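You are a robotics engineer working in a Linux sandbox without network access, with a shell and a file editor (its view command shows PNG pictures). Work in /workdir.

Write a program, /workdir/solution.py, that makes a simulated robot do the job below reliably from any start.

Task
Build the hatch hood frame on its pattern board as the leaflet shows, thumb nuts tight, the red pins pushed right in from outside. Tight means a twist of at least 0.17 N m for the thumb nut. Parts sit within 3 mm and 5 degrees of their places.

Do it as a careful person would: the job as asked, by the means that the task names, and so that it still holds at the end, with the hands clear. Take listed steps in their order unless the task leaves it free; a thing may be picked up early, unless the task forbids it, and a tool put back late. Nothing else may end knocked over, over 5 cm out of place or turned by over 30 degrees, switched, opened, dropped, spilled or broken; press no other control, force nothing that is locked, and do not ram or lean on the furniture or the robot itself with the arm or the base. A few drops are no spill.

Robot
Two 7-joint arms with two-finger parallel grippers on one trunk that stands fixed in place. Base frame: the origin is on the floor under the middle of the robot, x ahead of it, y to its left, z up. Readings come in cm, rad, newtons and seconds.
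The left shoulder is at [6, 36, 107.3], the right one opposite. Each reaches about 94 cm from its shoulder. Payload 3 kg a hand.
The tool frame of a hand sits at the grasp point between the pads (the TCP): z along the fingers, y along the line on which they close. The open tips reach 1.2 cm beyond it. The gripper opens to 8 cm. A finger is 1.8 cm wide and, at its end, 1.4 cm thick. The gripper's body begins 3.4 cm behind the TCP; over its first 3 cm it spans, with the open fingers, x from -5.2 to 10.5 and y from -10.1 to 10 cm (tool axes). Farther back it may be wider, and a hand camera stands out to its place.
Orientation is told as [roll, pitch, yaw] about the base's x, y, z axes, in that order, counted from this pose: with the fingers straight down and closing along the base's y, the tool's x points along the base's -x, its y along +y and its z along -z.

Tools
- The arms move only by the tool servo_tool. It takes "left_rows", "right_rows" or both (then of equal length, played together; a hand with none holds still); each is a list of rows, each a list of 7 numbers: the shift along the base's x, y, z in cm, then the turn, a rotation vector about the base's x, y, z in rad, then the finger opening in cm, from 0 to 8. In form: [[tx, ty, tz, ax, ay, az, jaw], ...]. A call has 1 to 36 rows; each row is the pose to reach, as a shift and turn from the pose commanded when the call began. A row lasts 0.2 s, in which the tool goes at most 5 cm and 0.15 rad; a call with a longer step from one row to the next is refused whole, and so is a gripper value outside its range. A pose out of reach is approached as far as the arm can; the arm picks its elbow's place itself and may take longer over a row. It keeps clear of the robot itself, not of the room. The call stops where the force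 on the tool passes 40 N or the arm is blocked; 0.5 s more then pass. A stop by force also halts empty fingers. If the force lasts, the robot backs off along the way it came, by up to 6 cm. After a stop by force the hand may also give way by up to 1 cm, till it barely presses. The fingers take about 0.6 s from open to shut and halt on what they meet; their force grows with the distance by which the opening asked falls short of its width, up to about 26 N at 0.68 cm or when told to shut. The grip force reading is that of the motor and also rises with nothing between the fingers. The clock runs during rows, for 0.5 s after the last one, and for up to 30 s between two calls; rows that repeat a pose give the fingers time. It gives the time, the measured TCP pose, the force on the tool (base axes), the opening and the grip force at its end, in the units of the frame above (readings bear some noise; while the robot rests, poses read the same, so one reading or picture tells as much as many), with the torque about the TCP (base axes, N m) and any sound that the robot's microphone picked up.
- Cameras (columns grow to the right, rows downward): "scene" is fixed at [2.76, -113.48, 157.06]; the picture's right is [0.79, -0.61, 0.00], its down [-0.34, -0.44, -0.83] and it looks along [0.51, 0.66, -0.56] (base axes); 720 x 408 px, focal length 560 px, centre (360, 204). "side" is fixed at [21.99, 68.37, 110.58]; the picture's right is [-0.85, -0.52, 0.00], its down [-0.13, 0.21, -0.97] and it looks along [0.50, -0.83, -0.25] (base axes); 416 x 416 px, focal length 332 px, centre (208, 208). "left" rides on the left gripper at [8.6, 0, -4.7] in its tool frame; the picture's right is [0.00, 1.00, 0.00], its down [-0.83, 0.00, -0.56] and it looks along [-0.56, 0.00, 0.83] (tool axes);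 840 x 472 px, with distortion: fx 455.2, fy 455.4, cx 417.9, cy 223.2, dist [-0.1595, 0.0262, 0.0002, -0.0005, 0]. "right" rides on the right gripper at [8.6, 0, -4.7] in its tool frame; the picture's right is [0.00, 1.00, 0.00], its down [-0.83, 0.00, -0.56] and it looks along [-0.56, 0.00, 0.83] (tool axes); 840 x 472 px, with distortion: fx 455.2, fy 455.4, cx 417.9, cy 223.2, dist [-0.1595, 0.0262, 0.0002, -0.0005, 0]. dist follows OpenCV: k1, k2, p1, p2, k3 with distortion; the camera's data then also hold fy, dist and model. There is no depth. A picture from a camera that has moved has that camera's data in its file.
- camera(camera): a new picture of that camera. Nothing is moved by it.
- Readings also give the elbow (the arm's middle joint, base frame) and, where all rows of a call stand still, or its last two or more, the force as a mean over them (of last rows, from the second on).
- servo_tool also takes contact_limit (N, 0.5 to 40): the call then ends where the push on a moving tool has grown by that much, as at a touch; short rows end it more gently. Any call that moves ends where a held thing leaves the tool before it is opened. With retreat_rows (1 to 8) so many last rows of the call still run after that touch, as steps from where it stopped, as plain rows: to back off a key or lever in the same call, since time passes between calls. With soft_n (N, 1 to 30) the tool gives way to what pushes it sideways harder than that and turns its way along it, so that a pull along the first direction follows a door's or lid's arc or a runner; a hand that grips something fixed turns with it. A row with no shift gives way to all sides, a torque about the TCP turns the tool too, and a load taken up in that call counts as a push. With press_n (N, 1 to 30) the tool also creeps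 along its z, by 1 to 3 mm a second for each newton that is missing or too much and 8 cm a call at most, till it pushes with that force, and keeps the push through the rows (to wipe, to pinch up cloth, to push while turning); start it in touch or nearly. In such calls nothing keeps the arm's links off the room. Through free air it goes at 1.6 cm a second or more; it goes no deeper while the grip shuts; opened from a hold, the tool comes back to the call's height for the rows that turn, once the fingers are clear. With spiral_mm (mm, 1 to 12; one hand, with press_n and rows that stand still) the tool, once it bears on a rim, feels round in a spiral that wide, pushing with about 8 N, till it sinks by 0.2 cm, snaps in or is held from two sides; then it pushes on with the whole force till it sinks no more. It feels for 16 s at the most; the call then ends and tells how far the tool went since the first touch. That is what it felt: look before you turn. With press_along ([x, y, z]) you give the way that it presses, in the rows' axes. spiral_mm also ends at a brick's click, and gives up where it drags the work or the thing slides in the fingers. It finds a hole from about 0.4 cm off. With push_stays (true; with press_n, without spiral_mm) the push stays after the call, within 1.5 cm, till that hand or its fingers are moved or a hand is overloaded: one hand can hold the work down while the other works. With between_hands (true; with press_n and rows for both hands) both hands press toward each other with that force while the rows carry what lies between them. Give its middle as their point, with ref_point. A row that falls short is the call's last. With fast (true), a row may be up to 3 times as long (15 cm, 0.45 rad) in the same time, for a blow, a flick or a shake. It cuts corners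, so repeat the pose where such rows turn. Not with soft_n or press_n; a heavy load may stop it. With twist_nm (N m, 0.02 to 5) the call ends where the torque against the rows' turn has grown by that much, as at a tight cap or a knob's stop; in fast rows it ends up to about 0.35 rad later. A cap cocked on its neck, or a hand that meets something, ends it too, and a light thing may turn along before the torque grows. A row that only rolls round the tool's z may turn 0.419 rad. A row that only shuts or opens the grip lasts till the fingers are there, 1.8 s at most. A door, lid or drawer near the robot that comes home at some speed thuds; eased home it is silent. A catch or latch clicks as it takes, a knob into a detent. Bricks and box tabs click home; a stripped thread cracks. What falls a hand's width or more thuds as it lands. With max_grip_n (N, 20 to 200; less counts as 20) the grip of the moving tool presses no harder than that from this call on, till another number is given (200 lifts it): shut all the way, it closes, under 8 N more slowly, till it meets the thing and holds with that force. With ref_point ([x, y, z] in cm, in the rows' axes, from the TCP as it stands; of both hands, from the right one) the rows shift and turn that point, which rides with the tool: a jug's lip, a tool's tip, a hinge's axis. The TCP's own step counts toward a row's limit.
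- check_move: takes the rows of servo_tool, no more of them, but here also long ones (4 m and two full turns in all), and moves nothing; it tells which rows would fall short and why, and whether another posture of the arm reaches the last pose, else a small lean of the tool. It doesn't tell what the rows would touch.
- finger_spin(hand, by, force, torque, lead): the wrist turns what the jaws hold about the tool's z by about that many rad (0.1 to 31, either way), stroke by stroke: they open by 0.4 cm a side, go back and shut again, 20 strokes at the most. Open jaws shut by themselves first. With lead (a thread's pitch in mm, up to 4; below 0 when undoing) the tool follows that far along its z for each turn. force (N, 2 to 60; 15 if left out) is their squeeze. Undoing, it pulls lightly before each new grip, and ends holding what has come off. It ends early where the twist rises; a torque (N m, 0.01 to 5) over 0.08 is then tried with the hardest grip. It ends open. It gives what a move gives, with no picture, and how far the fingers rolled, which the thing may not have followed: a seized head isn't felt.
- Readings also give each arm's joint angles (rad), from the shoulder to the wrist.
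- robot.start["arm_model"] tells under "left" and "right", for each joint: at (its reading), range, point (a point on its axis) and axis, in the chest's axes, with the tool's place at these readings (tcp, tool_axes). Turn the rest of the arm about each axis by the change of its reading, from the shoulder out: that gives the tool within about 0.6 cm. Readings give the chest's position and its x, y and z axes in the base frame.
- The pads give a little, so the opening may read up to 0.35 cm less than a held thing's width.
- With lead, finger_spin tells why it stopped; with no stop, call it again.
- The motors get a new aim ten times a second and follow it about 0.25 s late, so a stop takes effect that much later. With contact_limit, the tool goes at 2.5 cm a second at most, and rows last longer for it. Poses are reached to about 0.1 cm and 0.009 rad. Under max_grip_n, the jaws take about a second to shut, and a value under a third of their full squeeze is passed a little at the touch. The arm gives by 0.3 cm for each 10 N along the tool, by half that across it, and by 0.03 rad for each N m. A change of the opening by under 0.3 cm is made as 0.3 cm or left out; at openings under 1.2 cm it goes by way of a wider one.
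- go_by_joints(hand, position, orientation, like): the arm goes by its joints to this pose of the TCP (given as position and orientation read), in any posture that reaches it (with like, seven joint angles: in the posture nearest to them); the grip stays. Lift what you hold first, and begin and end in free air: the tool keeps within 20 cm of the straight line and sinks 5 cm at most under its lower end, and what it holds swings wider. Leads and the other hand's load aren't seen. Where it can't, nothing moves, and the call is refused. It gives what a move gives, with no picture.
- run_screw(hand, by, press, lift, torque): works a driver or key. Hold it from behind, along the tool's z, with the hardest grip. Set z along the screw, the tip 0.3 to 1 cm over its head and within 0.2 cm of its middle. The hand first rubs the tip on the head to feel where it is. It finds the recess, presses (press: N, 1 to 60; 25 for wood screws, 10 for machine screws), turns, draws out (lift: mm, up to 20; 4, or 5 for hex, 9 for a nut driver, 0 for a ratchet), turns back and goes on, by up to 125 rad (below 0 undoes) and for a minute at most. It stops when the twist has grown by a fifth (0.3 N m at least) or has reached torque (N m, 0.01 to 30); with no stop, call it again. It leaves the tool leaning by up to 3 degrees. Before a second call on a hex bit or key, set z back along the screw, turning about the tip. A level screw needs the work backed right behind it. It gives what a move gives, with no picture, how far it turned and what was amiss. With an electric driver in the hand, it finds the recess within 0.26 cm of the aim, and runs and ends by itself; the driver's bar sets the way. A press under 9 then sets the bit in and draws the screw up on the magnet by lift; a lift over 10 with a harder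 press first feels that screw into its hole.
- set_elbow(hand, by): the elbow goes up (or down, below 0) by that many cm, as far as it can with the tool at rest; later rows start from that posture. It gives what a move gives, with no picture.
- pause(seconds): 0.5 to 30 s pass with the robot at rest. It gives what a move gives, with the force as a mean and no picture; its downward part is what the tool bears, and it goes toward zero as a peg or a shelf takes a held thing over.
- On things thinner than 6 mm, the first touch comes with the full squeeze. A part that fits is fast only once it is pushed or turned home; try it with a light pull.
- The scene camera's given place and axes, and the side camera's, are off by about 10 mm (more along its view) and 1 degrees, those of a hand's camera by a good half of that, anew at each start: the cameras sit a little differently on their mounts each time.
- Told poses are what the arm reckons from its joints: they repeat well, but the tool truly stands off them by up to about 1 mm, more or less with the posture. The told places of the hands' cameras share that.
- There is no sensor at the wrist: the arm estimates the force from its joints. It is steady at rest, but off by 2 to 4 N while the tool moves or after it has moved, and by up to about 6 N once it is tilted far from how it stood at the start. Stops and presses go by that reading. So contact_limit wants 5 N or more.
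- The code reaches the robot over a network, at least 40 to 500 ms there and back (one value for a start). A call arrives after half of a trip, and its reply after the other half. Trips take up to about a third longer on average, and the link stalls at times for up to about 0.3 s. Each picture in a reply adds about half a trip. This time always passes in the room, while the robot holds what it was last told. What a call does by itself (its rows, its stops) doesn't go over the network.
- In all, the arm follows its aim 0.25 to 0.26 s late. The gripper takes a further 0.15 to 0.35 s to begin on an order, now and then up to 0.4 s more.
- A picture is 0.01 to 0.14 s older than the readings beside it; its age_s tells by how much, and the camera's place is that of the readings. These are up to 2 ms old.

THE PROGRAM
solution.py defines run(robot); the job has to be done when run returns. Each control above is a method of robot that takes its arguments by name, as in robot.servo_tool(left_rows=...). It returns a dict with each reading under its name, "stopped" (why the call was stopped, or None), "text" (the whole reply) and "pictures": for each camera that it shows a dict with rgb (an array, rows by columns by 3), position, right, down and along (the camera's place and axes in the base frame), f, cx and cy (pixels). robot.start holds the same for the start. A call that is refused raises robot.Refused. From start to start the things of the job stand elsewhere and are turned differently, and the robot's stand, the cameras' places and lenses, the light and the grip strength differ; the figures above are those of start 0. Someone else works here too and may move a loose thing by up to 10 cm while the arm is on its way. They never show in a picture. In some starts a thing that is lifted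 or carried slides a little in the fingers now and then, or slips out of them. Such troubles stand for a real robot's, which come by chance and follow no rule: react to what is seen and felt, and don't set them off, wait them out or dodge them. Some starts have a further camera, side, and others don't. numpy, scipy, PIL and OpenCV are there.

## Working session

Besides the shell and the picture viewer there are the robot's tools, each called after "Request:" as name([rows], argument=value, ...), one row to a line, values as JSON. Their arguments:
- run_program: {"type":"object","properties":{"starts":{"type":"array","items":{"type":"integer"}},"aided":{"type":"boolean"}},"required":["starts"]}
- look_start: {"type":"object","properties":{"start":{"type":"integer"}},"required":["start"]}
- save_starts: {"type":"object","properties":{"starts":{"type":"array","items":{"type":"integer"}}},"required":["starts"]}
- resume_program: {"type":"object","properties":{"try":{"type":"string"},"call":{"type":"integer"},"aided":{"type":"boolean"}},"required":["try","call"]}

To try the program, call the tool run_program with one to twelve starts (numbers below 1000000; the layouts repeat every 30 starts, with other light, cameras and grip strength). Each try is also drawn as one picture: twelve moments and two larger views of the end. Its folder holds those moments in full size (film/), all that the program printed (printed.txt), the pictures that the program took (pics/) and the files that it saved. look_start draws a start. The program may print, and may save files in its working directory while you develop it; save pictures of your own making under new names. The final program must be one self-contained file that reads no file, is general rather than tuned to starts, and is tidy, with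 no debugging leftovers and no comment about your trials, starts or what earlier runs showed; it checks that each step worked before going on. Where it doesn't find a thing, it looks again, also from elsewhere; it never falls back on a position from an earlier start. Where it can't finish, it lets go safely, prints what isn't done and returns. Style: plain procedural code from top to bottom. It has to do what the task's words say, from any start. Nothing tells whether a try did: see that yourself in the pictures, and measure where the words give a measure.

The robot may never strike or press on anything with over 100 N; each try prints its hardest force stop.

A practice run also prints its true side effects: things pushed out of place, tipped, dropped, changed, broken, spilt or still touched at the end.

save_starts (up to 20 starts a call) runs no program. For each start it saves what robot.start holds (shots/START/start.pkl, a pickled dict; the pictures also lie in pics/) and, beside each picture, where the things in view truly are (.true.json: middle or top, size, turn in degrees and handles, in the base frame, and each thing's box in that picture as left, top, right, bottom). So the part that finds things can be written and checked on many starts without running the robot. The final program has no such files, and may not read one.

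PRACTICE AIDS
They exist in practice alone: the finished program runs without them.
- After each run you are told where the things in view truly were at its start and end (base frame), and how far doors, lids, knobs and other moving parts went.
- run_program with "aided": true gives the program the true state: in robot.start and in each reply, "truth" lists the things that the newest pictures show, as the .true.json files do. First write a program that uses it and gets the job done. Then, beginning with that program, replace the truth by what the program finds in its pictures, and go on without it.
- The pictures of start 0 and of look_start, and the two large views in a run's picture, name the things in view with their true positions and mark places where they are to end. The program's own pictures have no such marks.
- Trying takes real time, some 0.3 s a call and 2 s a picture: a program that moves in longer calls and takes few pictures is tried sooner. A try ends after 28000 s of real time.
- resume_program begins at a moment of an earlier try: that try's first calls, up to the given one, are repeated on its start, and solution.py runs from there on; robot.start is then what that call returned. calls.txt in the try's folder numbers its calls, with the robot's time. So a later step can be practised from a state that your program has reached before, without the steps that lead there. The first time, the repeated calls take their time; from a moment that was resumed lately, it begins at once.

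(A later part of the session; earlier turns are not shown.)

```bash
cd /workdir && cat -n src/5_looking.py
```

```text
     1	
     2	
     3	# ---------------------------------------------------------------- looking
     4	
     5	def view_from(hand, picture):
     6	    view = make_view(picture)
     7	    view["hand"], view["eye"] = hand, view["told"] @ rig["camera_error"][hand]
     8	    own, other = (robot_solids(h, tool(h), float(reading(h, "finger_gap"))) for h in (hand, OTHER[hand]))
     9	    view["arms"] = own[:7] + other
    10	    rig["view"][hand] = view
    11	    return view
    12	
    13	
    14	def look(hand):
    15	    """A new view. The camera's told place is finer than the pose readings, so it also gives the hand's pose."""
    16	    view = view_from(hand, command("camera", camera=hand)["pictures"][hand])
    17	    offsets = rig["camera_offsets"][hand]
    18	    offset = inv(read_pose(hand) @ CAMERA) @ view["told"]
    19	    offsets.append(np.r_[offset[:3, 3], turn_between(np.eye(4), offset)])
    20	    mean = np.mean(offsets[:12], axis=0)
    21	    view["tool"] = view["told"] @ inv(CAMERA @ rigid(mean[:3], mean[3:]))
    22	    rig["pose"][hand] = between_poses(tool(hand), view["tool"], 0.5)
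    23	    return view
    24	
    25	
    26	def viewpoint(target, reach, yaw=0.0, lean=(0, 0, 0)):
    27	    """The pose in which a hand's camera has the target in the middle of its picture, from that far."""
    28	    pose = hand_pose((0, 0, 0), yaw, lean)
    29	    return shifted(pose, np.asarray(target) - transform(pose @ CAMERA, reach * Z))
    30	
    31	
    32	def viewpoints(hand, spots, reaches, points, blockers, earlier=(), steep=1.0):
    33	    """The best few free poses from which a hand sees the spots well, and otherwise than the earlier views."""
    34	    target, present_yaw, options = spots.mean(0), yaw_and_lean(hand, tool(hand))[0], []
    35	    for reach, yaw, tilt in itertools.product(reaches, np.arange(-8, 8) * pi / 8, (-0.75, -0.5, -0.25, 0.0, 0.25, 0.45)):
    36	        pose = viewpoint(target, reach, yaw, transform(flat(0, 0, 0, yaw), tilt * Y))
    37	        if reachable(hand, pose, 1.0):
    38	            eye = pose @ CAMERA
    39	            alike = max([eye[:3, 2] @ unit(target - view["eye"][:3, 3]) for view in earlier], default=0)
    40	            awkward = (tilt ** 2 + 2 * (tilt < -0.6) + 8 * posture(hand, pose)[1][2, 1] ** 2 + 0.5 * crampedness(hand, pose)
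    41	                       + 0.1 * abs(yaw_and_lean(hand, pose)[0] - present_yaw))
    42	            options.append((0.05 * reach + 2 * steep * eye[2, 2] + 2.5 * max(0, alike) ** 3 + awkward, pose))
    43	    rated = []
    44	    for cost, pose in sorted(options, key=lambda option: option[0]):
    45	        if (len(rated) < 4 or cost < sorted(entry[0] for entry in rated)[3]) and room(hand, pose, 8.0, points) > 1.2:
    46	            eye = pose @ CAMERA
    47	            covered = hidden(spots, eye[:3, 3], blockers + robot_solids(hand, pose, 8.0)[:6], 0.3)
    48	            share = np.mean(in_picture(rig["view"][hand], transform(inv(eye), spots), 30) & ~covered)
    49	            rated += [(cost + 4 * (1 - share), pose)] if share > 0.3 else []
    50	    return [pose for _, pose in sorted(rated, key=lambda option: option[0])[:4]]
    51	
    52	
    53	def observe(hand, spots, reaches, earlier=(), steep=1.0, *left_out):
    54	    """A view of the spots from the best viewpoint that the hand can get to, or None."""
    55	    spots, points, other = np.atleast_2d(spots), obstacles(hand), OTHER[hand]
    56	    blockers = solids_near(rigid(spots.mean(0)), *left_out) + robot_solids(other, tool(other), rig["opening"][other])
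    57	    for pose in viewpoints(hand, spots, reaches, points, blockers, earlier, steep):
    58	        if route(hand, tool(hand), pose, rig["opening"][hand], points, fussy=False) is not None:
    59	            travel(hand, pose)
    60	            if rig["opening"][hand] < 8:
    61	                set_fingers(hand, 8.0)
    62	            return look(hand)
    63	    return None
    64	
    65	
    66	def calibrate(views, guess):
    67	    """Finds the board, how each hand's camera truly sits, and how far each arm is off in reckoning its place.
    68	
    69	    They are found first from where each view has the board, and then from all its edges at once.
    70	    """
    71	    def split(x):
    72	        errors = {hand: rig["camera_error"][hand] @ rigid(*x[7 + 6 * k:13 + 6 * k].reshape(2, 3)) for k, hand in enumerate(HANDS)}
    73	        return guess @ flat(*x[:4]), errors, {hand: rig["bias"][hand] + MIRRORED[hand] * x[4:7] for hand in HANDS}
    74	
    75	    def in_cameras(x):
    76	        board, errors, biases = split(x)
    77	        return [inv(view["told"] @ errors[view["hand"]]) @ shifted(board, biases[view["hand"]]) for view in views]
    78	
    79	    def misses(x):
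    80	        return np.concatenate([x / spread] + [weight * (project(view, transform(pose, points)) - pixels).ravel()
    81	                                              for view, pose, (weight, points, pixels) in zip(views, in_cameras(x), sightings)])
    82	
    83	    spread, sightings = np.array([1, 1, 1, 0.03] + [0.1] * 3 + 2 * [1, 1, 1, 0.015, 0.015, 0.015]), []
    84	    for view in views:
    85	        pose, quality, _ = fit_pose(SHAPES["board"], [view], guess, [0.7, 0.7, 0.7, 0.01, 0.01, 0.015])
    86	        points = visible_edges(view, SHAPES["board"], pose, ())[0][::20]
    87	        sightings.append((quality ** 2, points, project(view, transform(inv(view["eye"]) @ pose, points))))
    88	    guess, rig["camera_error"], rig["bias"] = split(least_squares(misses, 0 * spread, x_scale=spread, loss="soft_l1").x)
    89	    values, quality, _ = fit(SHAPES["board"], views, lambda x: [view["eye"] @ pose for view, pose in zip(views, in_cameras(x))], spread / 12)
    90	    guess, rig["camera_error"], rig["bias"] = split(values)
    91	    for view in views:
    92	        view["eye"] = view["told"] @ rig["camera_error"][view["hand"]]
    93	    return guess, quality
    94	
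    95	
    96	PAINTED = {"pad": [(x, y, 0.8) for x in (-11, -3, 0, 3, 11) for y in (-1, 1)],
    97	           "batten": [(x, y, 0.8) for x in (-9, -5, 0, 5, 9) for y in (-0.4, 0.4)],
    98	           "nut": [(0.6 * sx, 0.6 * sy, 1.5) for sx, sy in CORNERS],
    99	           "pin": [(x, y, 0) for x in (-2.0, -1.5) for y in (-0.3, 0.3)],
   100	           "mount": [(x, y, PLATE_THICKNESS) for x in (-0.8, 1.2) for y in (-0.8, 0.8)],
   101	           "weight": [(1.9 * sx, 1.9 * sy, 1.4) for sx, sy in CORNERS]}
   102	HOLES = {"pad": [(s * STUD_X, 0, PAD_THICKNESS) for s in SIGNS], "batten": [(s * 11, 0, 1.05) for s in SIGNS],
   103	         "mount": [(x, 0, PLATE_THICKNESS) for x in (0, 2.5)]}
   104	COLOURS = {"pad": lambda r, g, b: (r > 1.25 * g) & (r < 2.3 * g) & (g > b),
   105	           "batten": lambda r, g, b: (g > 140) & (b > 0.7 * r),
   106	           "nut": lambda r, g, b: (g < 95) & (r < 1.4 * g),
   107	           "pin": lambda r, g, b: (r > 1.8 * g) & (b > 0.75 * g),
   108	           "weight": lambda r, g, b: (r > 1.8 * g) & (b > 0.75 * g),
   109	           "mount": lambda r, g, b: (r < 1.5 * g) & (g < 1.3 * r) & (r < 1.7 * b)}
   110	
   111	
   112	def solids_near(pose, *left_out):
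   113	    """The solids of the things that may hide something at this pose."""
   114	    return [solid for thing in things
   115	            if thing["kind"] not in ("board", "leaflet", "unseen") and not any(thing is one for one in left_out)
   116	            and distance(thing["pose"], pose) < (40 if thing["kind"] == "bow" else 20)
   117	            for solid in solids_of(thing["kind"], thing["pose"])]
   118	
   119	
   120	def anchor(view, about, left_out=None):
   121	    """Corrects the place of a view's camera by where it sees the board and what is built on it, and notes by how much."""
   122	    expected, built = rigid(rig["bias"][view["hand"]]), [thing for thing in things if thing["built"] and thing is not left_out]
   123	    body = join(*[placed(thing["pose"], SHAPES[thing["kind"]]) for thing in built])
   124	    body["edges"] = body["edges"][norm(body["edges"][:, :3] - about, axis=1) < 19]
   125	    blockers = grown(solids_near(rigid(about), *built), 0.4)
   126	    seen, quality, count = fit_pose(body, [view], expected, [0.1, 0.1, 0.1, 0.004, 0.004, 0.004], blockers, rigid(about))
   127	    note("anchor", view["hand"], quality, count, transform(seen, about) - about, turn_between(np.eye(4), seen))
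   128	    seen = seen if quality > 0.25 else expected
   129	    view.update(eye=inv(seen) @ view["eye"], drift=transform(seen, about) - about)
   130	    return view
   131	
   132	
   133	def colour_share(kind, views, pose, blockers):
   134	    """The share of a few spots on a part that have its colour, times the share of its empty holes that look dark."""
   135	    def colours(view, spots, cover=()):
   136	        spots = transform(pose, spots)
   137	        seen = transform(inv(view["eye"]), spots)
   138	        free = in_picture(view, seen) & ~hidden(spots, view["eye"][:3, 3], [*view["arms"], *blockers, *cover], 0.05)
   139	        return sample(smoothed(view), project(view, seen)[None])[0][free]
   140	
   141	    if kind not in PAINTED:
   142	        return 1.0
   143	    pegs = [(at, half, is_round) for at, half, is_round in solids_besides(None) if is_round and half[0] < 0.29]
   144	    painted, dark, own = [], [], solids_of(kind, pose @ rigid(-0.1 * Z)) + grown(pegs, 0.15)
   145	    for view in views:
   146	        painted += list(COLOURS[kind](*colours(view, PAINTED[kind]).T))
   147	        for centre in HOLES.get(kind, ()) if pose[2, 2] > 0.9 else ():
   148	            spots = colours(view, np.add(centre, [(0, 0, 0), (0, 0.7, 0), (0, -0.7, 0)]), own).mean(1)
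   149	            dark += [spots[0] < 0.8 * spots[1:].min()] if len(spots) == 3 else []
   150	    return np.mean(painted or 0) * np.mean(dark + [True])
   151	
   152	
   153	def nearest_views(views, pose, count):
   154	    """The views that show a place best."""
   155	    def rank(view):
   156	        seen = transform(inv(view["eye"]), pose[:3, 3])
   157	        covered = hidden(pose[None, :3, 3], view["eye"][:3, 3], view["arms"], 0.5)[0]
   158	        return norm(seen) * (1 if in_picture(view, seen, 25) and not covered else 3)
   159	    return sorted(views, key=rank)[:count]
   160	
   161	
   162	def resting_spread(kind):
   163	    """How well the pose of a part that lies flat is known before it is measured."""
   164	    return np.array([0.2, 0.2, 0.05, 0, 0, {"nut": 0, "pin": 0.06, "mount": 0.05}.get(kind, 0.015)])
   165	
   166	
   167	def floor_under(point):
   168	    """The height of the board, the rack or else the bench under a point."""
   169	    for thing in things:
   170	        at, half, _ = solids_of(thing["kind"], thing["pose"])[0]
   171	        if thing["kind"] in ("board", "rack") and (np.abs(transform(inv(at), point)) < half)[:2].all():
   172	            return at[2, 3] + half[2]
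   173	    return bench["top"]
   174	
   175	
   176	def rested(kind, pose):
   177	    """The pose, set exactly on the floor under it if it is nearly there."""
   178	    bottom = min(transform(pose, CLOUDS[kind]), key=lambda point: point[2])
   179	    drop = floor_under(bottom) - bottom[2] + 0.02 * (kind == "pin")
   180	    return shifted(pose, drop * Z) if abs(drop) < 0.35 else pose
   181	
   182	
   183	def candidates(kind, views, count):
   184	    """Places where a thing of this kind may stand on the bench, each with its quality, the best first."""
   185	    yaws = {"nut": [0.0], "weight": [0.0], "pad": np.arange(-pi / 2, pi / 2, 0.02), "batten": np.arange(-pi / 2, pi / 2, 0.02),
   186	            "rack": np.arange(-0.5, 0.5, 0.02)}.get(kind, np.arange(-pi, pi, 0.1))
   187	    found = []
   188	    for pose, _ in search(SHAPES[kind], views, bench_area(), bench["top"] + PIN_RADIUS * (kind == "pin"), yaws, count):
   189	        blockers, best = solids_near(pose), nearest_views(views, pose, 4)
   190	        if colour_share(kind, best, pose, blockers) > 0.1:
   191	            pose, quality, seen = fit_pose(SHAPES[kind], best, pose, resting_spread(kind), blockers)
   192	            found.append((quality * colour_share(kind, best, pose, blockers) * min(1, seen / 60), rested(kind, pose)))
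   193	    return sorted(found, key=lambda entry: -entry[0])
   194	
   195	
   196	def tilts(rolls, pitches):
   197	    return [rigid(turn=pitch * Y) @ rigid(turn=roll * X) for roll in rolls for pitch in pitches]
   198	
   199	
   200	# How a part that has fallen may lie: its tilts, and the yaws that are tried with each.
   201	TUMBLES = {"pad": (tilts((0, 0.3, -0.3, pi / 2, 2.7, pi), np.arange(-6, 7) * 0.045), np.arange(0, 2 * pi, 0.04)),
   202	           "batten": (tilts((0, 0.4, -0.4, pi / 2), np.arange(0, 1.1, 0.04)), np.arange(0, 2 * pi, 0.04)),
   203	           "mount": (tilts((*np.arange(-5, 6) * 0.35, pi), np.arange(-5, 6) * 0.12) + tilts([0], [1.65]), np.arange(0, 2 * pi, 0.12)),
   204	           "nut": (tilts([0], (0, 0.3, 1.07, 1.3, 1.57, 2.85, pi)), np.arange(0, 2 * pi, 0.25)),
   205	           "pin": (tilts([0], np.arange(-7, 8) * 0.2), np.arange(0, 2 * pi, 0.15)),
   206	           "bow": (tilts(np.arange(-2, 3) * 0.08, (0, 0.1, 0.2, *np.arange(0.3, 1.9, 0.1))), np.arange(0, 2 * pi, 0.06))}
   207	
   208	
   209	def is_loose(thing):
   210	    return thing["kind"] in TUMBLES and not thing["built"]
   211	
   212	
   213	def solids_besides(part):
   214	    return [solid for thing in things if thing is not part for solid in solids_of(thing["kind"], thing["pose"])]
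   215	
   216	
   217	def without_known(view, part):
   218	    """The view with the edges of all other things blanked, and with those things hiding what is behind them."""
   219	    mask = np.ones(view["image"].shape[:2], np.float32)
   220	    for thing in (thing for thing in things if thing is not part):
   221	        to_camera = inv(view["eye"]) @ thing["pose"]
   222	        points, tangents = outline(SHAPES[thing["kind"]], inv(to_camera)[:3, 3])
   223	        ends = np.stack([transform(to_camera, points + s * 0.2 * tangents) for s in SIGNS], 1)
   224	        cv2.polylines(mask, np.rint(project(view, ends[in_picture(view, ends, -20).all(1)])).astype(np.int32), False, 0, 6)
   225	    return {**view, "open": mask, "arms": view["arms"] + grown(solids_besides(part), -0.35)}
   226	
   227	
   228	def in_colour_of(kind, view):
   229	    """The view blurred wherever it is far from the colour of a part whose colour is telling."""
   230	    if kind not in ("nut", "pin", "batten"):
   231	        return view
   232	    image = smoothed(view)
   233	    near = cv2.dilate(cv2.erode(np.float32(COLOURS[kind](*cv2.split(image))), np.ones((5, 5))), np.ones((21, 21)))
   234	    near = cv2.blur(near, (9, 9))[..., None]
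   235	    return {**view, "image": near * image + (1 - near) * cv2.blur(image, (31, 31))}
   236	
   237	
   238	def can_rest(part, pose):
   239	    """Whether a part at this pose would touch something, and be inside nothing that it could not have pushed aside."""
   240	    points = transform(pose, CLOUDS[part["kind"]])
   241	    height = points[:, 2].min() - bench["top"]
   242	    fixed = [solid for thing in things if not is_loose(thing) for solid in solids_of(thing["kind"], thing["pose"])]
   243	    return min(gap(fixed, points), height) > -0.45 and min(gap(solids_besides(part), points), height) < 0.5
   244	
   245	
   246	def tidied(kind, pose):
   247	    """The pose with a round part's y axis level, and without a tilt that is too slight to be real."""
   248	    if kind == "pin" and abs(pose[2, 0]) < 0.95:
   249	        level = unit(cross(Z, pose[:3, 0]))
   250	        pose = frame(pose[:3, 3], cross(pose[:3, 0], level), level)
   251	    if tilt_of(pose) < 0.3 / RADII[kind]:
   252	        pose = flat(*middle_of(kind, pose), yaw_of(pose)) @ rigid(-MIDDLES[kind])
   253	    elif kind == "nut" and tilt_of(pose) < 2.8:
   254	        pose = frame(pose[:3, 3], pose[:3, 2], cross(Z, pose[:3, 2]))
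   255	    return rested(kind, pose)
   256	
   257	
   258	def level_axes(pose, about):
   259	    """Axes that lie along those of the base at this point, in the frame of the pose."""
   260	    return inv(pose) @ rigid(about)
   261	
   262	
   263	def refined(part, views, pose):
   264	    """Fits a fallen part from a rough pose. Returns a rank, the quality and the pose."""
   265	    kind, middle = part["kind"], middle_of(part["kind"], pose)
   266	    spread, blockers = np.repeat([1, 1 / RADII[kind]], 3), solids_near(pose, part)
   267	    for size in (0.25, 0.08):
   268	        pose, quality, seen = fit_pose(SHAPES[kind], views, pose, size * spread, blockers, level_axes(pose, middle))
   269	    usual = 1 + len(views) * len(outline(SHAPES[kind], np.array([9, 9, 30]))[0])
   270	    quality *= colour_share(kind, views, pose, []) * min(1, seen / (0.35 * usual)) * can_rest(part, pose)
   271	    note("  cand", quality, seen, usual, colour_share(kind, views, pose, []), can_rest(part, pose), p6(pose))
   272	    return (quality - 0.6 * LEAST_QUALITY[kind]) * np.sqrt(seen), quality, pose
   273	
   274	
   275	def fallen_candidates(part, views, area, lies, count):
   276	    """Poses in which a part may have come to rest: where it was thought to be, or in the area with one of these tilts.
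   277	
   278	    More than count are tried as long as none fits well.
   279	    """
   280	    kind, top, surface = part["kind"], bench["top"], KDTree(CLOUDS[part["kind"]])
   281	    tinted, scale, peaks = [in_colour_of(kind, view) for view in views], 4.5 if kind == "bow" else 7, []
   282	    for levels in [(top, top + 4.2)] + [(top + 18, top + 21)] * (kind == "batten"):
   283	        peaks += search_tilted(SHAPES[kind], tinted, area, levels, lies, TUMBLES[kind][1], scale)
   284	    tried, found = [], []
   285	    for pose in [part["pose"], *part["hints"]] + [pose for _, pose in sorted(peaks, key=lambda peak: -peak[0])[:500]]:
   286	        if len(found) >= count * (1 if any(quality > GOOD_QUALITY[kind] for _, quality, _ in found) else 5):
   287	            break
   288	        if all(surface.query(transform(inv(other) @ pose, CLOUDS[kind]))[0].max() > 0.5 for other in tried):
   289	            tried.append(pose)
   290	            best = nearest_views(views, rigid(middle_of(kind, pose)), 4)
   291	            if colour_share(kind, best, pose, []) > 0.3:
   292	                found.append(refined(part, best, pose))
   293	    return found
   294	
   295	
   296	def likeliest_pose(part, views, area, tilted=True):
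   297	    """How a part most likely lies in this area, and the quality of that. Tilts are tried unless it clearly lies flat."""
   298	    views = [without_known(view, part) for view in views]
   299	    found = fallen_candidates(part, views, area, [np.eye(4)], 7)
   300	    if tilted and all(quality < 0.6 for _, quality, _ in found):
   301	        found += fallen_candidates(part, views, area, TUMBLES[part["kind"]][0], 30)
   302	    return max(found, key=lambda entry: entry[0], default=(0, 0, None))[1:]
```

```bash
cd /workdir && cat -n src/6_planning.py
```

```text
     1	
     2	
     3	# ---------------------------------------------------------------- choosing grips
     4	# A grip holds the hand's pose in the part's frame, the width between the fingers, a cost, and its
     5	# use: to "fit" the part under the hand's own camera, to fit it "watched" by the other hand's
     6	# camera, only to "shift" it to a better place, only to "drag" it there, to "right" it after a fall,
     7	# or to "pluck" or "push" it from a spot where no proper grip gets at it.
     8	
     9	SLIDING = ("drag", "push")
    10	RANDOM = np.random.default_rng(0)
    11	
    12	
    13	def grip(point, width, use, yaw, pitch, roll=0.0, cost=0.0, tips=True, play=1.2):
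    14	    """With tips, the point gives the height of the lower corner of the finger tips."""
    15	    pose = flat(*point, yaw) @ rigid(turn=roll * X) @ rigid(turn=pitch * Y) @ FINGERS_DOWN
    16	    if tips:
    17	        pose = shifted(pose, (1.2 * np.cos(pitch) + 0.9 * abs(np.sin(pitch))) * Z - 0.6 * pose[:3, 2] * (1, 1, 0))
    18	    cost += 2 * (pitch ** 2 + roll ** 2) + 1.5 * (use == "watched") + 1.5 * max(0.0, 1.2 - play)
    19	    return {"pose": pose, "width": width, "opening": width + play, "use": use, "cost": cost}
    20	
    21	
    22	def grips_for(kind):
    23	    pitches, found = np.arange(-6, 7) / 10, []
    24	    for yaw, toward_camera in ((0.0, -1), (pi, 1)):
    25	        if kind == "pad":
    26	            found += [grip((toward_camera * x, 0, 0.2), 3.6, "fit" if 0 <= x <= 2.5 and pitch > -0.45 else "shift", yaw, pitch, cost=0.2 * abs(x), play=play)
    27	                      for x in (0, 2.5, -3, 5, -5) for pitch in pitches[::2] for play in (1.2, 0.6)]
    28	            found += [grip((s * 8.3, 0, PAD_THICKNESS + 0.1), 0.5, "drag", yaw + askew, pitch, cost=1.0)
    29	                      for s in SIGNS for askew in np.arange(2, 9) * pi / 10 for pitch in (-0.55, -0.42, -0.3, 0, 0.3)]
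    30	        if kind == "batten":
    31	            found += [grip((toward_camera * x, 0, 0.2), 2.0, "fit" if 4 <= x <= 6 and pitch > -0.35 else "shift", yaw, pitch, cost=0.2 * abs(x - 4.5), play=play)
    32	                      for x in (4.5, 6, 0, -4.5, 9, -9) for pitch in pitches[::2] for play in (1.2, 0.6)]
    33	            found += [grip((s * 11.8, 0, 0.2), 2.0 + 1.5 * abs(askew), "drag", yaw + askew, pitch, cost=1.0 + abs(askew))
    34	                      for s in SIGNS for askew in (0, 0.4, -0.4) for pitch in (-0.5, 0, 0.4, 0.7)]
    35	        if kind == "mount":
    36	            found += [grip((FORK_OFFSET, 0, 0.9), 2 * FORK_HALF_WIDTH, "fit" if yaw == 0 and pitch > -0.45 else "watched", yaw, pitch)
    37	                      for pitch in np.arange(-5, 10) / 10]
    38	            found += [grip((FORK_OFFSET, 0, 1.3), 2.72, "shift", yaw + pi / 2, pitch, cost=0.5) for pitch in np.arange(-5, 10) / 10]
    39	            found += [grip((x, 0, z), width, "drag", yaw + askew, pitch, cost=1.0 + abs(askew)) for pitch in (0.45, 0.6, 0.75, 0.9)
    40	                      for x, z, width, askew in [(-0.3, 0.06, 2.8 + abs(a), a) for a in (0, 0.35, -0.35)] + [(FORK_OFFSET, 1.3, 3.1, a) for a in (0.4, 0.8, 1.2, -0.4, -0.8, -1.2)]]
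    41	            found += [grip((FORK_OFFSET + s * 1.9, 0, 0.8), 2.72, "drag", yaw + pi / 2, pitch, cost=2.0, play=5.0) for s in SIGNS for pitch in (0.6, 0.7, 0.8)]
    42	        if kind == "pin":
    43	            found += [grip((-1.75, 0, 0.12 - PIN_RADIUS), 2 * PIN_RADIUS, "fit" if yaw and pitch > 0 else "shift", yaw, pitch)
    44	                      for pitch in np.arange(-3, 8) / 10]
    45	            found += [grip((-0.09, 0, 0.12 - PIN_RADIUS), 4.93, "shift", yaw + pi / 2, pitch, cost=5.0, play=0.8) for pitch in pitches[2::2]]
    46	        if kind == "bow":
    47	            found += [grip((0, y, BOW_HEIGHT), 2.18, "watched", yaw + pi / 2, pitch, roll, 0.2 * abs(y), tips=False)
    48	                      for y in (0, 2.75, -2.75) for pitch in (0, 0.15, -0.15, 0.3) for roll in np.arange(-5, 6) / 10
    49	                      if y or abs(roll) < 0.25]
    50	    if kind == "nut":
    51	        found = [grip((0, 0, 1.9), 2.35, "fit", yaw, pitch, cost=8 * abs(pitch), tips=False)
    52	                 for yaw in np.arange(16) * pi / 8 for pitch in (0, 0.25, -0.25, 0.35, -0.35)]
    53	    return found
    54	
    55	
    56	# Where a part can be pinched from any side: the point, the line on which the fingers close, and the width.
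    57	PINCHES = {"pad": [((x, 0, 0.6), (0, np.cos(a), np.sin(a)), 3.6 * np.cos(a) + PAD_THICKNESS * abs(np.sin(a)))
    58	                   for x in (0, 4, -4, 10.5, -10.5) for a in (0, 0.3, -0.3, 0.55, -0.55, pi / 2)],
    59	           "batten": [((x, 0, 0.5), line, width) for x in (0, 4, -4, 8, -8, 11.5, -11.5) for line, width in ((Y, 2.0), (Z, 1.05))],
    60	           "mount": [((FORK_OFFSET, 0, 2.2), X, 2.72), ((FORK_OFFSET, 0, 2.0), Y, 2 * FORK_HALF_WIDTH),
    61	                     *[((x, 0, 0.25), Y, 2.8) for x in (-0.4, 2.5, FORK_OFFSET)]],
    62	           "nut": [((0, 0, 1.05), line, 2.35) for line in (X, Y, X + Y, X - Y)] + [((0, 0, 1.0), Z, NUT_HEIGHT)],
    63	           "pin": [((-1.75, 0, 0), line, 2 * PIN_RADIUS) for line in (Y, Z, Y + Z, Y - Z)] + [((-0.09, 0, 0), X, 4.93)],
    64	           "bow": [((0, y, BOW_HEIGHT), np.cos(a) * X + np.sin(a) * Z, 2.18) for y in (2.75, -2.75) for a in np.arange(0, pi, 0.15)]}
    65	
    66	
    67	def righting_grips(kind):
    68	    poses = [(frame(point, s * np.array(line)) @ rigid(turn=pi / 2 * X) @ rigid(turn=angle * Y), width)
    69	             for point, line, width in PINCHES[kind] for s in SIGNS for angle in np.arange(0, 2 * pi, 0.1)]
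    70	    return [{"pose": backed_off(pose, back), "width": width, "opening": width + 1.2, "use": "right",
    71	             "cost": 2 * back + 0.1 * norm(pose[:3, 3] - MIDDLES[kind])}
    72	            for pose, width in poses for back in (0, 0.5, 0.9) if kind != "bow" or abs(pose[1, 2]) < 0.4 and back < 0.9]
    73	
    74	
    75	def plucking_grips(part):
    76	    """Pinches from above that are narrow, and at random off-centre and askew."""
    77	    kind, found = part["kind"], []
    78	    for proper in RANDOM.choice([grip for grip in righting_grips(kind) if (part["pose"] @ grip["pose"])[2, 2] < -0.3], 12000):
    79	        aside, askew = RANDOM.uniform(-0.7, 0.7), RANDOM.normal(0, RANDOM.uniform(0.1, 0.5), 3)
    80	        pose = proper["pose"] @ rigid(aside * X, askew)
    81	        x, y, z = transform(inv(pose), CLOUDS[kind]).T
    82	        span = y[(np.abs(x) < 1.1) & (z < 1.3) & (np.abs(y) < 4)]
    83	        if len(span) > 9:
    84	            found.append({"pose": pose @ rigid((span.min() + span.max()) / 2 * Y), "width": np.ptp(span), "opening": np.ptp(span) + 0.5,
    85	                          "use": "pluck", "cost": proper["cost"] + abs(aside) + 3 * norm(askew[::2])})
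    86	    return found
    87	
    88	
    89	GRIPS = {kind: grips_for(kind) for kind in PINCHES}
    90	failures = []  # the hands and their poses where the present step has gone wrong, or has been left to chance
    91	
    92	
    93	def backed_off(pose, by=4.5):
    94	    return pose @ rigid(-by * Z)
    95	
    96	
    97	def strain(hand, pose, opening, points, way):
    98	    """What it costs to have the open hand at this pose and to shift it by way; infinite if that can't be done or keeps failing."""
    99	    alike = sum(hand == other and distance(pose, there) < 3 and norm(turn_between(pose, there)) < 0.25 for other, there in failures)
   100	    if alike > 2 or not all(reachable(hand, one) for one in (pose, shifted(pose, way), backed_off(pose))):
   101	        return np.inf
   102	    least = np.inf
   103	    for other in (pose, shifted(pose, way), backed_off(pose)):
   104	        least = min(least, room(hand, other, opening, points))
   105	        if least < 0:
   106	            return np.inf
   107	    _, wrist, span, _, bend = posture(hand, pose)
   108	    awkward = 0.01 * span + 0.12 * max(0.0, span - 68) ** 2 + max(0.0, 0.3 - bend) + wrist[2, 1] ** 2 / 2 + 0.3 * crampedness(hand, pose)
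   109	    return max(0.0, 0.8 - least) + awkward + 0.4 * alike ** 2
   110	
   111	
   112	def usable_grips(kind, place, pairs, surroundings):
   113	    """The cost of each of these pairs of hand and grip number that is possible with the part at this place."""
   114	    points = np.vstack([surroundings, transform(place["pose"], CLOUDS[kind])])
   115	    grips = GRIPS[kind]
   116	    costs = {(hand, k): grips[k]["cost"] / 2 + strain(hand, place["pose"] @ grips[k]["pose"], grips[k]["opening"], points, place["way"])
   117	             for hand, k in pairs}
   118	    return {pair: cost for pair, cost in costs.items() if cost < np.inf}
   119	
   120	
   121	def first_usable(kind, place, pairs, surroundings):
   122	    """As usable_grips, but goes through the pairs only until some are possible."""
   123	    for k in range(0, min(len(pairs), 60), 10):
   124	        costs = usable_grips(kind, place, pairs[k:k + 10], surroundings)
   125	        if costs:
   126	            return costs
   127	    return {}
   128	
   129	
   130	def is_cornered(part):
   131	    """Whether no proper grip gets at a part to lift it."""
   132	    pairs = [(hand, k) for hand in HANDS for k, grip in enumerate(GRIPS[part["kind"]]) if grip["use"] != "drag"]
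   133	    return not usable_grips(part["kind"], part, pairs, clouds(part))
   134	
   135	
   136	def lies_free(kind, pose, points, margin):
   137	    """Whether a part at this pose keeps the margin from all that stands higher than its bottom."""
   138	    solids = solids_of(kind, pose)
   139	    return gap(solids, points[points[:, 2] > lowest(solids) + 0.25], margin + 0.1) > margin
   140	
   141	
   142	def plan(part, goals, uses, stops=()):
   143	    """The possible moves of a part: to one of the goals, or with stops to one from which a goal can be reached.
   144	
   145	    A goal or stop holds a pose and the way from there to where the part is free. A move holds
   146	    the cost, the part, the hand, the grip and the goal or stop. Uses tells which grips may fit the part.
   147	    """
   148	    kind, grips, points = part["kind"], GRIPS[part["kind"]], clouds(part)
   149	    pairs = list(itertools.product(HANDS, range(len(grips))))
   150	    fitting = [pair for pair in pairs if grips[pair[1]]["use"] in uses]
   151	    if not stops:
   152	        taking = usable_grips(kind, part, fitting, points)
   153	        return [(taking[hand, k] + cost, part, hand, grips[k], goal)
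   154	                for goal in goals for (hand, k), cost in usable_grips(kind, goal, taking, points).items()]
   155	    ending, moves = {}, []
   156	    for goal in goals:
   157	        for pair, cost in usable_grips(kind, goal, fitting, points).items():
   158	            ending[pair] = min(cost, ending.get(pair, np.inf))
   159	    taking = usable_grips(kind, part, pairs, points) if ending else {}
   160	    lifting = sorted((pair for pair in pairs if grips[pair[1]]["use"] != "drag"), key=lambda pair: grips[pair[1]]["cost"])
   161	    for stop in stops if taking else ():
   162	        if lies_free(kind, stop["pose"], points, 0.8):
   163	            slides = (abs(stop["pose"][2, 3] - part["pose"][2, 3]) < 0.5 and norm(turn_between(part["pose"], stop["pose"])) < 0.5
   164	                      and all(lies_free(kind, between_poses(part["pose"], stop["pose"], t), points, 0.3) for t in (0.3, 0.5, 0.7)))
   165	            movers = [pair for pair in sorted(taking, key=taking.get) if slides or grips[pair[1]]["use"] != "drag"]
   166	            arriving = first_usable(kind, stop, movers, points)
   167	            leaving = first_usable(kind, stop, sorted(ending, key=ending.get) if arriving else [], points)
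   168	            if arriving and not leaving and not any(pair in taking for pair in lifting):
   169	                leaving = first_usable(kind, stop, lifting, points)
   170	            onward = min([cost + ending.get(pair, 20) for pair, cost in leaving.items()], default=np.inf)
   171	            moves += [(2 + taking[hand, k] + cost + onward, part, hand, grips[k], stop)
   172	                      for (hand, k), cost in arriving.items() if leaving]
   173	    return moves
   174	
   175	
   176	def release(kind, grip, up):
   177	    """The tilt that has this axis of a part upward, and how far the part falls if the grip lets it go so."""
   178	    tilt = rigid(turn=unit(cross(up, Z)) * np.arccos(min(up[2], 1)))
   179	    solids = robot_solids("right", tilt @ grip["pose"], grip["opening"])
   180	    return tilt, max(0.0, lowest(solids_of(kind, tilt)) - min(lowest(solids[:6]) - 0.1, lowest(solids[6:-4]) - 0.45))
   181	
   182	
   183	def releases(part, grip):
   184	    """Releases that leave a part nearer to upright, each with its cost. A plucked part is let go as it lay.
   185	
   186	    An overturned pad comes round in stages: onto its pegs and an edge, onto that edge, and onto its bottom.
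   187	    """
   188	    kind, up, lying = part["kind"], part["pose"][2, :3], tilt_of(part["pose"])
   189	    line, gain = X if kind in ("pad", "batten") else grip["pose"][:3, 1], {"pad": 0.4, "nut": 1.0}.get(kind, 0.6)
   190	    wanted = np.clip(lying - gain, 0.01, pi if kind == "pad" and lying > 2.9 else 1.7)
   191	    ups = [Z] + [transform(rigid(turn=angle * axis), up) for axis in (unit(cross(up, Z)), line, -line)
   192	                 for angle in np.arange(gain + 0.05, 2.0, 0.1) if kind != "bow"]
   193	    for new_up in [up] if grip["use"] == "pluck" else [one for one in ups if one[2] > np.cos(wanted)]:
   194	        if new_up @ grip["pose"][:3, 2] < -0.35:
   195	            tilt, fall = release(kind, grip, new_up)
   196	            if fall <= {"bow": 0, "pad": 4.5}.get(kind, 2.5):
   197	                yield 4 * tilt_of(tilt) + (6 if kind == "pad" else 2) * fall, tilt, fall
   198	
   199	
   200	def pinches(part, grips):
   201	    """The ways to take hold of a fallen part: cost, hand and grip, the cheapest first."""
   202	    points = np.vstack([clouds(part), transform(part["pose"], CLOUDS[part["kind"]])])
   203	    found = [(grip["cost"] + strain(hand, part["pose"] @ grip["pose"], grip["opening"], points, part["way"]), hand, grip)
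   204	             for grip in grips for hand in HANDS]
   205	    return sorted((option for option in found if option[0] < np.inf), key=lambda option: option[0])
   206	
   207	
   208	def plan_righting(part, grips):
   209	    """Moves that set a fallen part down in the open: upright, or as nearly so as the grip can."""
   210	    kind, points, moves = part["kind"], clouds(part), []
   211	    options = [(taking + cost, hand, grip, tilt, fall) for taking, hand, grip in pinches(part, grips) for cost, tilt, fall in releases(part, grip)]
   212	    places = [stop["pose"] for stop in resting_places(part) if lies_free(kind, stop["pose"], points, 1.2)]
   213	    for cost, hand, grip, tilt, fall in sorted(options, key=lambda option: option[0])[:150]:
   214	        for place in places if len(moves) < 60 else ():
   215	            pose = place @ rigid(MIDDLES[kind]) @ tilt @ rigid(-MIDDLES[kind])
   216	            pose = shifted(pose, (lowest(solids_of(kind, place)) + fall - lowest(solids_of(kind, pose))) * Z)
   217	            there = strain(hand, pose @ grip["pose"], grip["opening"], points, 2 * Z) + 0.02 * distance(pose, part["pose"])
   218	            moves += [(cost + there, part, hand, grip, {"pose": pose, "way": 2 * Z})] * bool(there < np.inf)
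   219	    return moves
   220	
   221	
   222	def plan_plucking(part):
   223	    return [option for option in plan_righting(part, plucking_grips(part)) if distance(option[-1]["pose"], part["pose"]) > 5]
   224	
   225	
   226	def plan_pushing(part):
   227	    """Moves in which the shut fingers come down behind a part, and push it a little way toward the open."""
   228	    kind, pose, points, moves = part["kind"], part["pose"], clouds(part), []
   229	    own, fingers = transform(pose, CLOUDS[kind]), shape(solids=finger_solids(0))
   230	    bottom, top = own[:, 2].min(), own[:, 2].max()
   231	    for angle in np.arange(12) * pi / 6 if kind != "bow" else ():
   232	        way = transform(flat(0, 0, 0, angle), X)
   233	        gaps = [gap(solids_of(kind, shifted(pose, length * way)), points[points[:, 2] > bottom + 0.25]) for length in (1, 2, 3, 4)]
   234	        for _ in range(300 if min(gaps) > -0.1 and on_bench(own + 4 * way) else 0):
   235	            at, height = hand_pose(0 * Z, RANDOM.uniform(0, 2 * pi), RANDOM.normal(0, (0.45, 0.45, 0))), RANDOM.uniform(bottom, top - 0.15)
   236	            aim = own[own[:, 2] > height].mean(0) - transform(at, 1.2 * Z)
   237	            at = shifted(at, (*aim[:2], height - lowest(placed(at, fingers)["solids"])))
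   238	            while gap(placed(at, fingers)["solids"], own) < 0.1:
   239	                at = shifted(at, -0.15 * way)
   240	            cost = 5 * max(0.0, height + 0.7 - top) + 0.5 * (height - bottom) + 2 * at[2, 2] - 2 * gaps[-1]
   241	            grip = {"pose": inv(pose) @ at, "width": 0.0, "opening": 0.0, "use": "push"}
   242	            moves += [(cost + effort, part, hand, grip, {"pose": shifted(pose, 4 * way), "way": 0 * Z}) for hand in HANDS
   243	                      if (effort := strain(hand, at, 0.0, points, 4 * way) + strain(hand, at, 0.0, points, 2 * way)) < np.inf]
   244	    return moves
   245	
   246	
   247	def props(bow):
   248	    """Places where a bow can lean with its top on what is built, so that a finger gets under it."""
   249	    points, side = clouds(bow), -np.sign(bow["pose"][2, 0])
   250	    frame_points = np.vstack([transform(thing["pose"], CLOUDS[thing["kind"]]) for thing in things if thing["built"]])
   251	    for x, y, yaw in itertools.product(np.arange(-22, 3, 3), np.arange(-31, 32, 3), np.arange(16) * pi / 8):
   252	        standing = bench["board"] @ flat(x, y, -BOARD_THICKNESS, yaw)
   253	        if stands_on_both_feet(standing) and gap([rod_solid(*transform(standing, [(side * 14, s * 4, 3.5) for s in SIGNS]), 1)], frame_points) < 0.1:
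   254	            leaning = [standing @ rigid(np.sin(tilt) * Z, side * tilt * Y) for tilt in np.arange(1.1, 1.45, 0.02)]
   255	            free = list(itertools.takewhile(lambda pose: lies_free("bow", pose, points, 0.1), leaning))
   256	            bar = transform(inv(free[-1]), frame_points) - BOW_HEIGHT * Z if free else np.zeros((0, 3))
   257	            bearing = bar[np.hypot(bar[:, 0], bar[:, 2]) < 1.55, 1]
   258	            if len(bearing) and bearing.min() < 3 and bearing.max() > -3:
   259	                yield {"pose": free[-1], "way": 3 * Z}
   260	
   261	
   262	def plan_propping(part):
   263	    """Moves that lean a bow that lies flat on what is built, from where it can be taken to stand upright."""
   264	    points, takes, moves = clouds(part), pinches(part, righting_grips("bow"))[:30], []
   265	    pairs = list(itertools.product(HANDS, range(len(GRIPS["bow"]))))
   266	    for stop in props(part) if takes else ():
   267	        arriving = [(cost + strain(hand, stop["pose"] @ grip["pose"], grip["opening"], points, stop["way"]), hand, grip) for cost, hand, grip in takes]
   268	        onward = min(usable_grips("bow", stop, pairs, points).values(), default=10) if min(option[0] for option in arriving) < np.inf else 0
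   269	        moves += [(cost + onward, part, hand, grip, stop) for cost, hand, grip in arriving if cost < np.inf]
   270	    return moves
   271	
   272	
   273	def plan_clearing(part):
   274	    """Moves that take a loose neighbour of a part well away from it. The nearest neighbour costs least."""
   275	    points, moves = transform(part["pose"], CLOUDS[part["kind"]]), []
   276	    for other in things:
   277	        kind = other["kind"]
   278	        wanted, apart = 5 if kind in ("mount", "bow") else 3, gap(solids_of(kind, other["pose"]), points, 5)
   279	        if other is not part and is_loose(other) and apart < wanted:
   280	            others = clouds(other)
   281	            stops = [stop for stop in resting_places(other)
   282	                     if lies_free(kind, stop["pose"], others, 1.5) and lies_free(kind, stop["pose"], points, wanted + 0.5)]
   283	            moves += [(cost + 3 * apart, *rest) for cost, *rest in plan(other, stops, ["fit", "watched", "shift"])]
   284	    return moves
   285	
   286	
   287	MATING_SPOTS = {"bow": [(x, s * STUD_Y, z) for s in SIGNS for x in (-1, 1) for z in (0, 1.5, -2, -3.5)],
   288	                "mount": [(x, y, z) for x in (-1, 1, 3) for y in (-1, 1) for z in (PLATE_THICKNESS, -2)]}
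   289	
   290	
   291	def can_watch(part, hand, grip, pose):
   292	    """Whether the other hand has a near viewpoint while this one holds the part at the pose."""
   293	    holder, kind = within_reach(hand, pose @ grip["pose"]), part["kind"]
   294	    points = np.vstack([clouds(part), transform(pose, CLOUDS[kind]), round_arm(hand, holder, grip["width"], True)])
   295	    blockers = solids_near(pose, part) + robot_solids(hand, holder, grip["width"])
   296	    return bool(viewpoints(OTHER[hand], transform(pose, MATING_SPOTS[kind]), (16, 22, 28, 33), points, blockers))
   297	
   298	
   299	def has_way(part, hand, grip, goal):
   300	    """Whether the hand can get to the part, and on from there to the goal, with a bow in sight of the other hand."""
   301	    start, load = part["pose"] @ grip["pose"], solids_of(part["kind"], inv(grip["pose"]))
   302	    above = shifted(goal["pose"], goal["way"] + 1.5 * Z)
   303	    if part["kind"] == "bow" and "final" in goal and not can_watch(part, hand, grip, above):
   304	        return False
   305	    if route(hand, parking_pose(hand), backed_off(start), grip["opening"], clouds(), fussy=False) is None:
   306	        return False
   307	    start, end = shifted(start, part["way"]), within_reach(hand, above @ grip["pose"])
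   308	    return grip["use"] in SLIDING or route(hand, start, end, grip["width"], clouds(part), load, fussy=False) is not None
   309	
   310	
   311	def resting_places(part):
   312	    """Places where a part can be put down to be taken anew: near where it lies, on the board and beside it."""
   313	    kind, board = part["kind"], bench["board"]
   314	    on_board, yaws = [(-2, y) for y in (0, 4)], np.arange(8) * pi / 4
   315	    beside = [(-18.5, y) for y in (-18, -6, 4, 14, 23)] + [(-6, -26), (-14, -40)]
   316	    if kind in ("pad", "batten"):
   317	        beside, yaws = [(x, y) for x in (-4, 0, 4) for y in (22, -24, -30)], [0, pi]
   318	    if kind == "bow":
   319	        on_board, beside = [(0, 0)], beside + [(x, y) for x in (-8, -2) for y in (21, 25, 29, -21)]
   320	    centred = rigid({"mount": -2.7 * X, "pin": PIN_RADIUS * Z}.get(kind, 0 * X))
   321	    poses = [board @ flat(*spot, z, yaw) @ centred for spots, z in ((on_board, 0), (beside, -BOARD_THICKNESS))
   322	             for spot in spots for yaw in yaws]
   323	    if tilt_of(part["pose"]) < 0.01 and lowest(solids_of(kind, part["pose"])) < bench["top"] + 0.5:
   324	        nearby = [shifted(part["pose"], (x, y, 0)) for x in (-9, -5, 0) for y in (-7.5, -5, -2.5, 0, 3, 6) if x or y]
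   325	        poses += [pose for pose in nearby if on_bench(transform(pose, CLOUDS[kind]))]
   326	    if kind == "bow":
   327	        poses = [pose for pose in poses if stands_on_both_feet(pose)]
   328	    return [{"pose": pose, "way": 2 * Z} for pose in poses]
   329	
   330	
   331	def stands_on_both_feet(bow):
   332	    feet = transform(bow, [(1.5 * sx, sy * (STUD_Y + 1), 0) for sx, sy in CORNERS])
   333	    return on_bench(feet) and all(abs(floor_under(foot) - foot[2]) < 0.2 for foot in feet)
   334	
   335	
   336	def on_bench(points):
   337	    """Whether the points lie within the part of the bench's top that the kit has been seen to cover."""
   338	    return (points[:, :2] > bench["covered"][0]).all() and (points[:, :2] < bench["covered"][1]).all()
```

```bash
cd /workdir && cat -n src/7_survey.py
```

```text
     1	
     2	
     3	# ---------------------------------------------------------------- finding things
     4	
     5	KIT = {"weight": 1, "pad": 2, "batten": 3, "mount": 4, "pin": 4, "nut": 4}
     6	LEAST_QUALITY = {"board": 0.35, "rack": 0.3, "weight": 0.2, "bow": 0.25, "pad": 0.22, "batten": 0.35, "mount": 0.3, "pin": 0.25, "nut": 0.18}
     7	GOOD_QUALITY = {"bow": 0.36, "pad": 0.5, "batten": 0.55, "mount": 0.42, "pin": 0.36, "nut": 0.36}
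     8	LIFTS = {"pad": 3.3, "bow": 3.3, "nut": 1.1}
     9	
    10	
    11	def add_thing(kind, pose, built=False):
    12	    """A thing also holds the way by which it is lifted, and the poses that are tried first when it has to be found again."""
    13	    things.append({"kind": kind, "pose": pose, "built": built, "way": LIFTS.get(kind, 2.3) * Z, "hints": []})
    14	
    15	
    16	def nearer_hand(point):
    17	    return min(HANDS, key=lambda hand: norm(point - SHOULDERS[hand]))
    18	
    19	
    20	def find_board():
    21	    """Looks over the bench from high up. Returns the board's rough pose and the view that shows it."""
    22	    for y in (-14, -32, 4):
    23	        move("right", viewpoint((75, y, 75), 38, 0, 0.3 * Y), step=3.5)
    24	        view = look("right")
    25	        _, pose = max(((score, pose) for height in (72, 73.5, 75, 76.5, 78) for pose, score in
    26	                       search(SHAPES["board"], [view], ((60, 95), (y - 26, y + 26)), height, np.arange(-0.3, 0.31, 0.02), 1, 3)),
    27	                      key=lambda entry: entry[0])
    28	        pose, quality, _ = fit_pose(SHAPES["board"], [view], pose, [0.5, 0.5, 0.8, 0.015, 0.015, 0.02])
    29	        if quality > LEAST_QUALITY["board"]:
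    30	            return flat(*pose[:3, 3], yaw_of(pose)), view
    31	    raise Trouble("the pattern board was not found")
    32	
    33	
    34	def set_bench(board):
    35	    """Starts the list of things with the board and the leaflet that leans behind it."""
    36	    bench.update(board=board, top=board[2, 3] - BOARD_THICKNESS)
    37	    things.clear()
    38	    add_thing("board", board, built=True)
    39	    add_thing("leaflet", board @ flat(14.2, 0, -0.9))
    40	
    41	
    42	def bench_area(middle=None, size=None):
    43	    """The part of the bench that is searched: all of it, or a square about a point."""
    44	    x, y, _ = bench["board"][:3, 3]
    45	    whole = np.array([(x - 27, x + 31), (y - 54, y + 48)])
    46	    if middle is None:
    47	        return whole
    48	    return np.clip(np.add.outer(middle[:2], (-size, size)), whole[:, :1], whole[:, 1:])
    49	
    50	
    51	def measure_bench(views):
    52	    """Starts the list of things anew, with the board and the rack as these views have them."""
    53	    board, quality = calibrate(views, bench["board"])
    54	    note("calibrate", quality, p6(board), rig["bias"]["right"])
    55	    if quality < LEAST_QUALITY["board"]:
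    56	        raise Trouble("the board could not be measured")
    57	    set_bench(board)
    58	    quality, rack = candidates("rack", views, 3)[0]
    59	    note("rack", quality, p6(rack))
    60	    if quality < LEAST_QUALITY["rack"]:
    61	        raise Trouble("the rack with the bows was not found")
    62	    add_thing("rack", rack)
    63	    for s in SIGNS:
    64	        add_thing("bow", rack @ flat(0, s * 3.6, 0.8, pi / 2))
    65	
    66	
    67	def overlaps(kind, pose):
    68	    """Whether a part at this pose would be inside a known thing."""
    69	    return any(gap(solids_of(kind, pose), transform(thing["pose"], CLOUDS[thing["kind"]])) < -0.25
    70	               or thing["kind"] == kind and distance(thing["pose"], pose) < 1 for thing in things)
    71	
    72	
    73	def add_loose_parts(views):
    74	    for kind, number in KIT.items():
    75	        for quality, pose in candidates(kind, views, 3 * number + 2):
    76	            known = sum(thing["kind"] == kind for thing in things)
    77	            if known < number and quality > LEAST_QUALITY[kind] and not overlaps(kind, pose):
    78	                add_thing(kind, pose)
    79	    bench["covered"] = clouds()[:, :2].min(0), clouds()[:, :2].max(0)
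    80	    return [kind for kind, number in KIT.items() if kind != "weight" and sum(thing["kind"] == kind for thing in things) < number]
    81	
    82	
    83	def views_over(hand, spots):
    84	    """Views of these places on the bench, which are given from the middle of the board."""
    85	    return [view for x, y in spots if (view := observe(hand, transform(bench["board"], (x, y, -1)), (25, 31, 37, 42)))]
    86	
    87	
    88	def survey():
    89	    """Finds the board, the true places of both cameras, and all parts."""
    90	    high = max(108.0, *(tool(hand)[2, 3] for hand in HANDS))
    91	    for hand in HANDS:
    92	        look(hand)
    93	        move(hand, shifted(tool(hand), (high - tool(hand)[2, 3]) * Z))
    94	    move("left", hand_pose((66, 12, high)), hand_pose((60, 58, high)), step=3.5)
    95	    board, view = find_board()
    96	    set_bench(board)
    97	    add_thing("unseen", board)
    98	    views = [view]
    99	    for hand, side in zip(HANDS, (-1, 1)):
   100	        for spot in ((-5, 4 * side, 0), (-6, 2 * side, 0), (-4, 6 * side, 0), (-7, 0, 0), (-6, 5 * side, 0)):
   101	            own = [view for view in views if view["hand"] == hand]
   102	            views += filter(None, [observe(hand, transform(board, spot), (20, 26), own, 0.3)])
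   103	        if hand == "right":
   104	            park(hand)
   105	    views += views_over("left", [(-6, 38), (2, 38)])
   106	    measure_bench(views)
   107	    views += views_over("left", [(6, 22), (-2, 22), (-16, 26), (-17, 8)])
   108	    park("left")
   109	    views += views_over("right", [(-16, -8), (-16, -24), (-15, -40), (4, -40), (14, -34), (4, -25)])
   110	    measure_bench(views)
   111	    if add_loose_parts(views):
   112	        views += look_over_bench()
   113	        missing = add_loose_parts(views)
   114	        if missing:
   115	            raise Trouble(f"not all parts were found: {', '.join(missing)}")
   116	
   117	
   118	def look_over_bench():
   119	    """Views of all the bench, each from the hand on that side."""
   120	    views = []
   121	    for hand, ys in zip(HANDS, ((-42, -28, -12), (4, 20, 32))):
   122	        park(OTHER[hand])
   123	        views += views_over(hand, [(x, y) for y in ys for x in (-18, -4, 10)])
   124	    return views
   125	
   126	
   127	def views_round(spots, reaches, earlier, part):
   128	    """Two new views of the spots from different sides, by the nearer hand if it can take them."""
   129	    views, nearer = [], nearer_hand(np.mean(spots, 0))
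   130	    for hand in (nearer, OTHER[nearer]):
   131	        if not views:
   132	            park(OTHER[hand])
   133	            for _ in range(2):
   134	                views += filter(None, [observe(hand, spots, reaches, earlier + views, 0.6, part)])
   135	    return views
   136	
   137	
   138	def check_neighbours(part, views):
   139	    """Finds the loose parts round a part anew if they are not where they were, as it may have pushed them."""
   140	    points = transform(part["pose"], CLOUDS[part["kind"]])
   141	    for other in things:
   142	        kind, pose = other["kind"], other["pose"]
   143	        if other is not part and is_loose(other) and gap(solids_of(kind, pose), points, 6) < 6:
   144	            best = [without_known(view, other) for view in nearest_views(views, rigid(middle_of(kind, pose)), 4)]
   145	            _, quality, seen = refined(other, best, pose)
   146	            if quality < GOOD_QUALITY[kind]:
   147	                quality, seen = likeliest_pose(other, views, bench_area(middle_of(kind, pose), RADII[kind] + 7), tilted=False)
   148	            note("neighbour", kind, quality, p6(pose), p6(seen if quality else np.eye(4)))
   149	            if quality > GOOD_QUALITY[kind]:
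   150	                other["pose"] = tidied(kind, seen)
   151	
   152	
   153	def find_again(part):
   154	    """Looks for a part that is not where it was thought to be: first near there, and then ever farther off.
   155	
   156	    What is found has to bear a closer look. Returns the hand that took that look.
   157	    """
   158	    kind, radius, last, views = part["kind"], RADII[part["kind"]], part["pose"], []
   159	    spot = middle_of(kind, last) * (1, 1, 0) + (bench["top"] + 3.5) * Z
   160	    for size, demand in ((12, 1.0), (22, 0.9), (99, 0.8)):
   161	        square = [spot + 0.4 * (size + radius) * np.array([sx, sy, 0]) for sx, sy in CORNERS]
   162	        wide = views_round(square, (25, 31, 37, 42), views, part) if size < 99 else look_over_bench()
   163	        views += [anchor(view, spot) for view in wide]
   164	        quality, pose = likeliest_pose(part, views, bench_area(spot, size + radius))
   165	        if quality > 0.7 * LEAST_QUALITY[kind]:
   166	            part["pose"] = pose
   167	            spots = transform(pose, CLOUDS[kind][np.linspace(0, len(CLOUDS[kind]) - 1, 12).astype(int)])
   168	            close = views_round(spots, 15 + radius + np.array([0, 5, 10, 16]), [], part)
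   169	            views += [anchor(view, pose[:3, 3]) for view in close]
   170	            quality, pose = likeliest_pose(part, views, bench_area(middle_of(kind, pose), radius + 3))
   171	            note("found", kind, quality, p6(pose if quality else np.eye(4)))
   172	            if close and quality > demand * GOOD_QUALITY[kind]:
   173	                part["pose"] = tidied(kind, pose)
   174	                check_neighbours(part, views)
   175	                return close[-1]["hand"]
   176	            part["pose"] = last
   177	    raise Trouble(f"a {kind} was lost")
```

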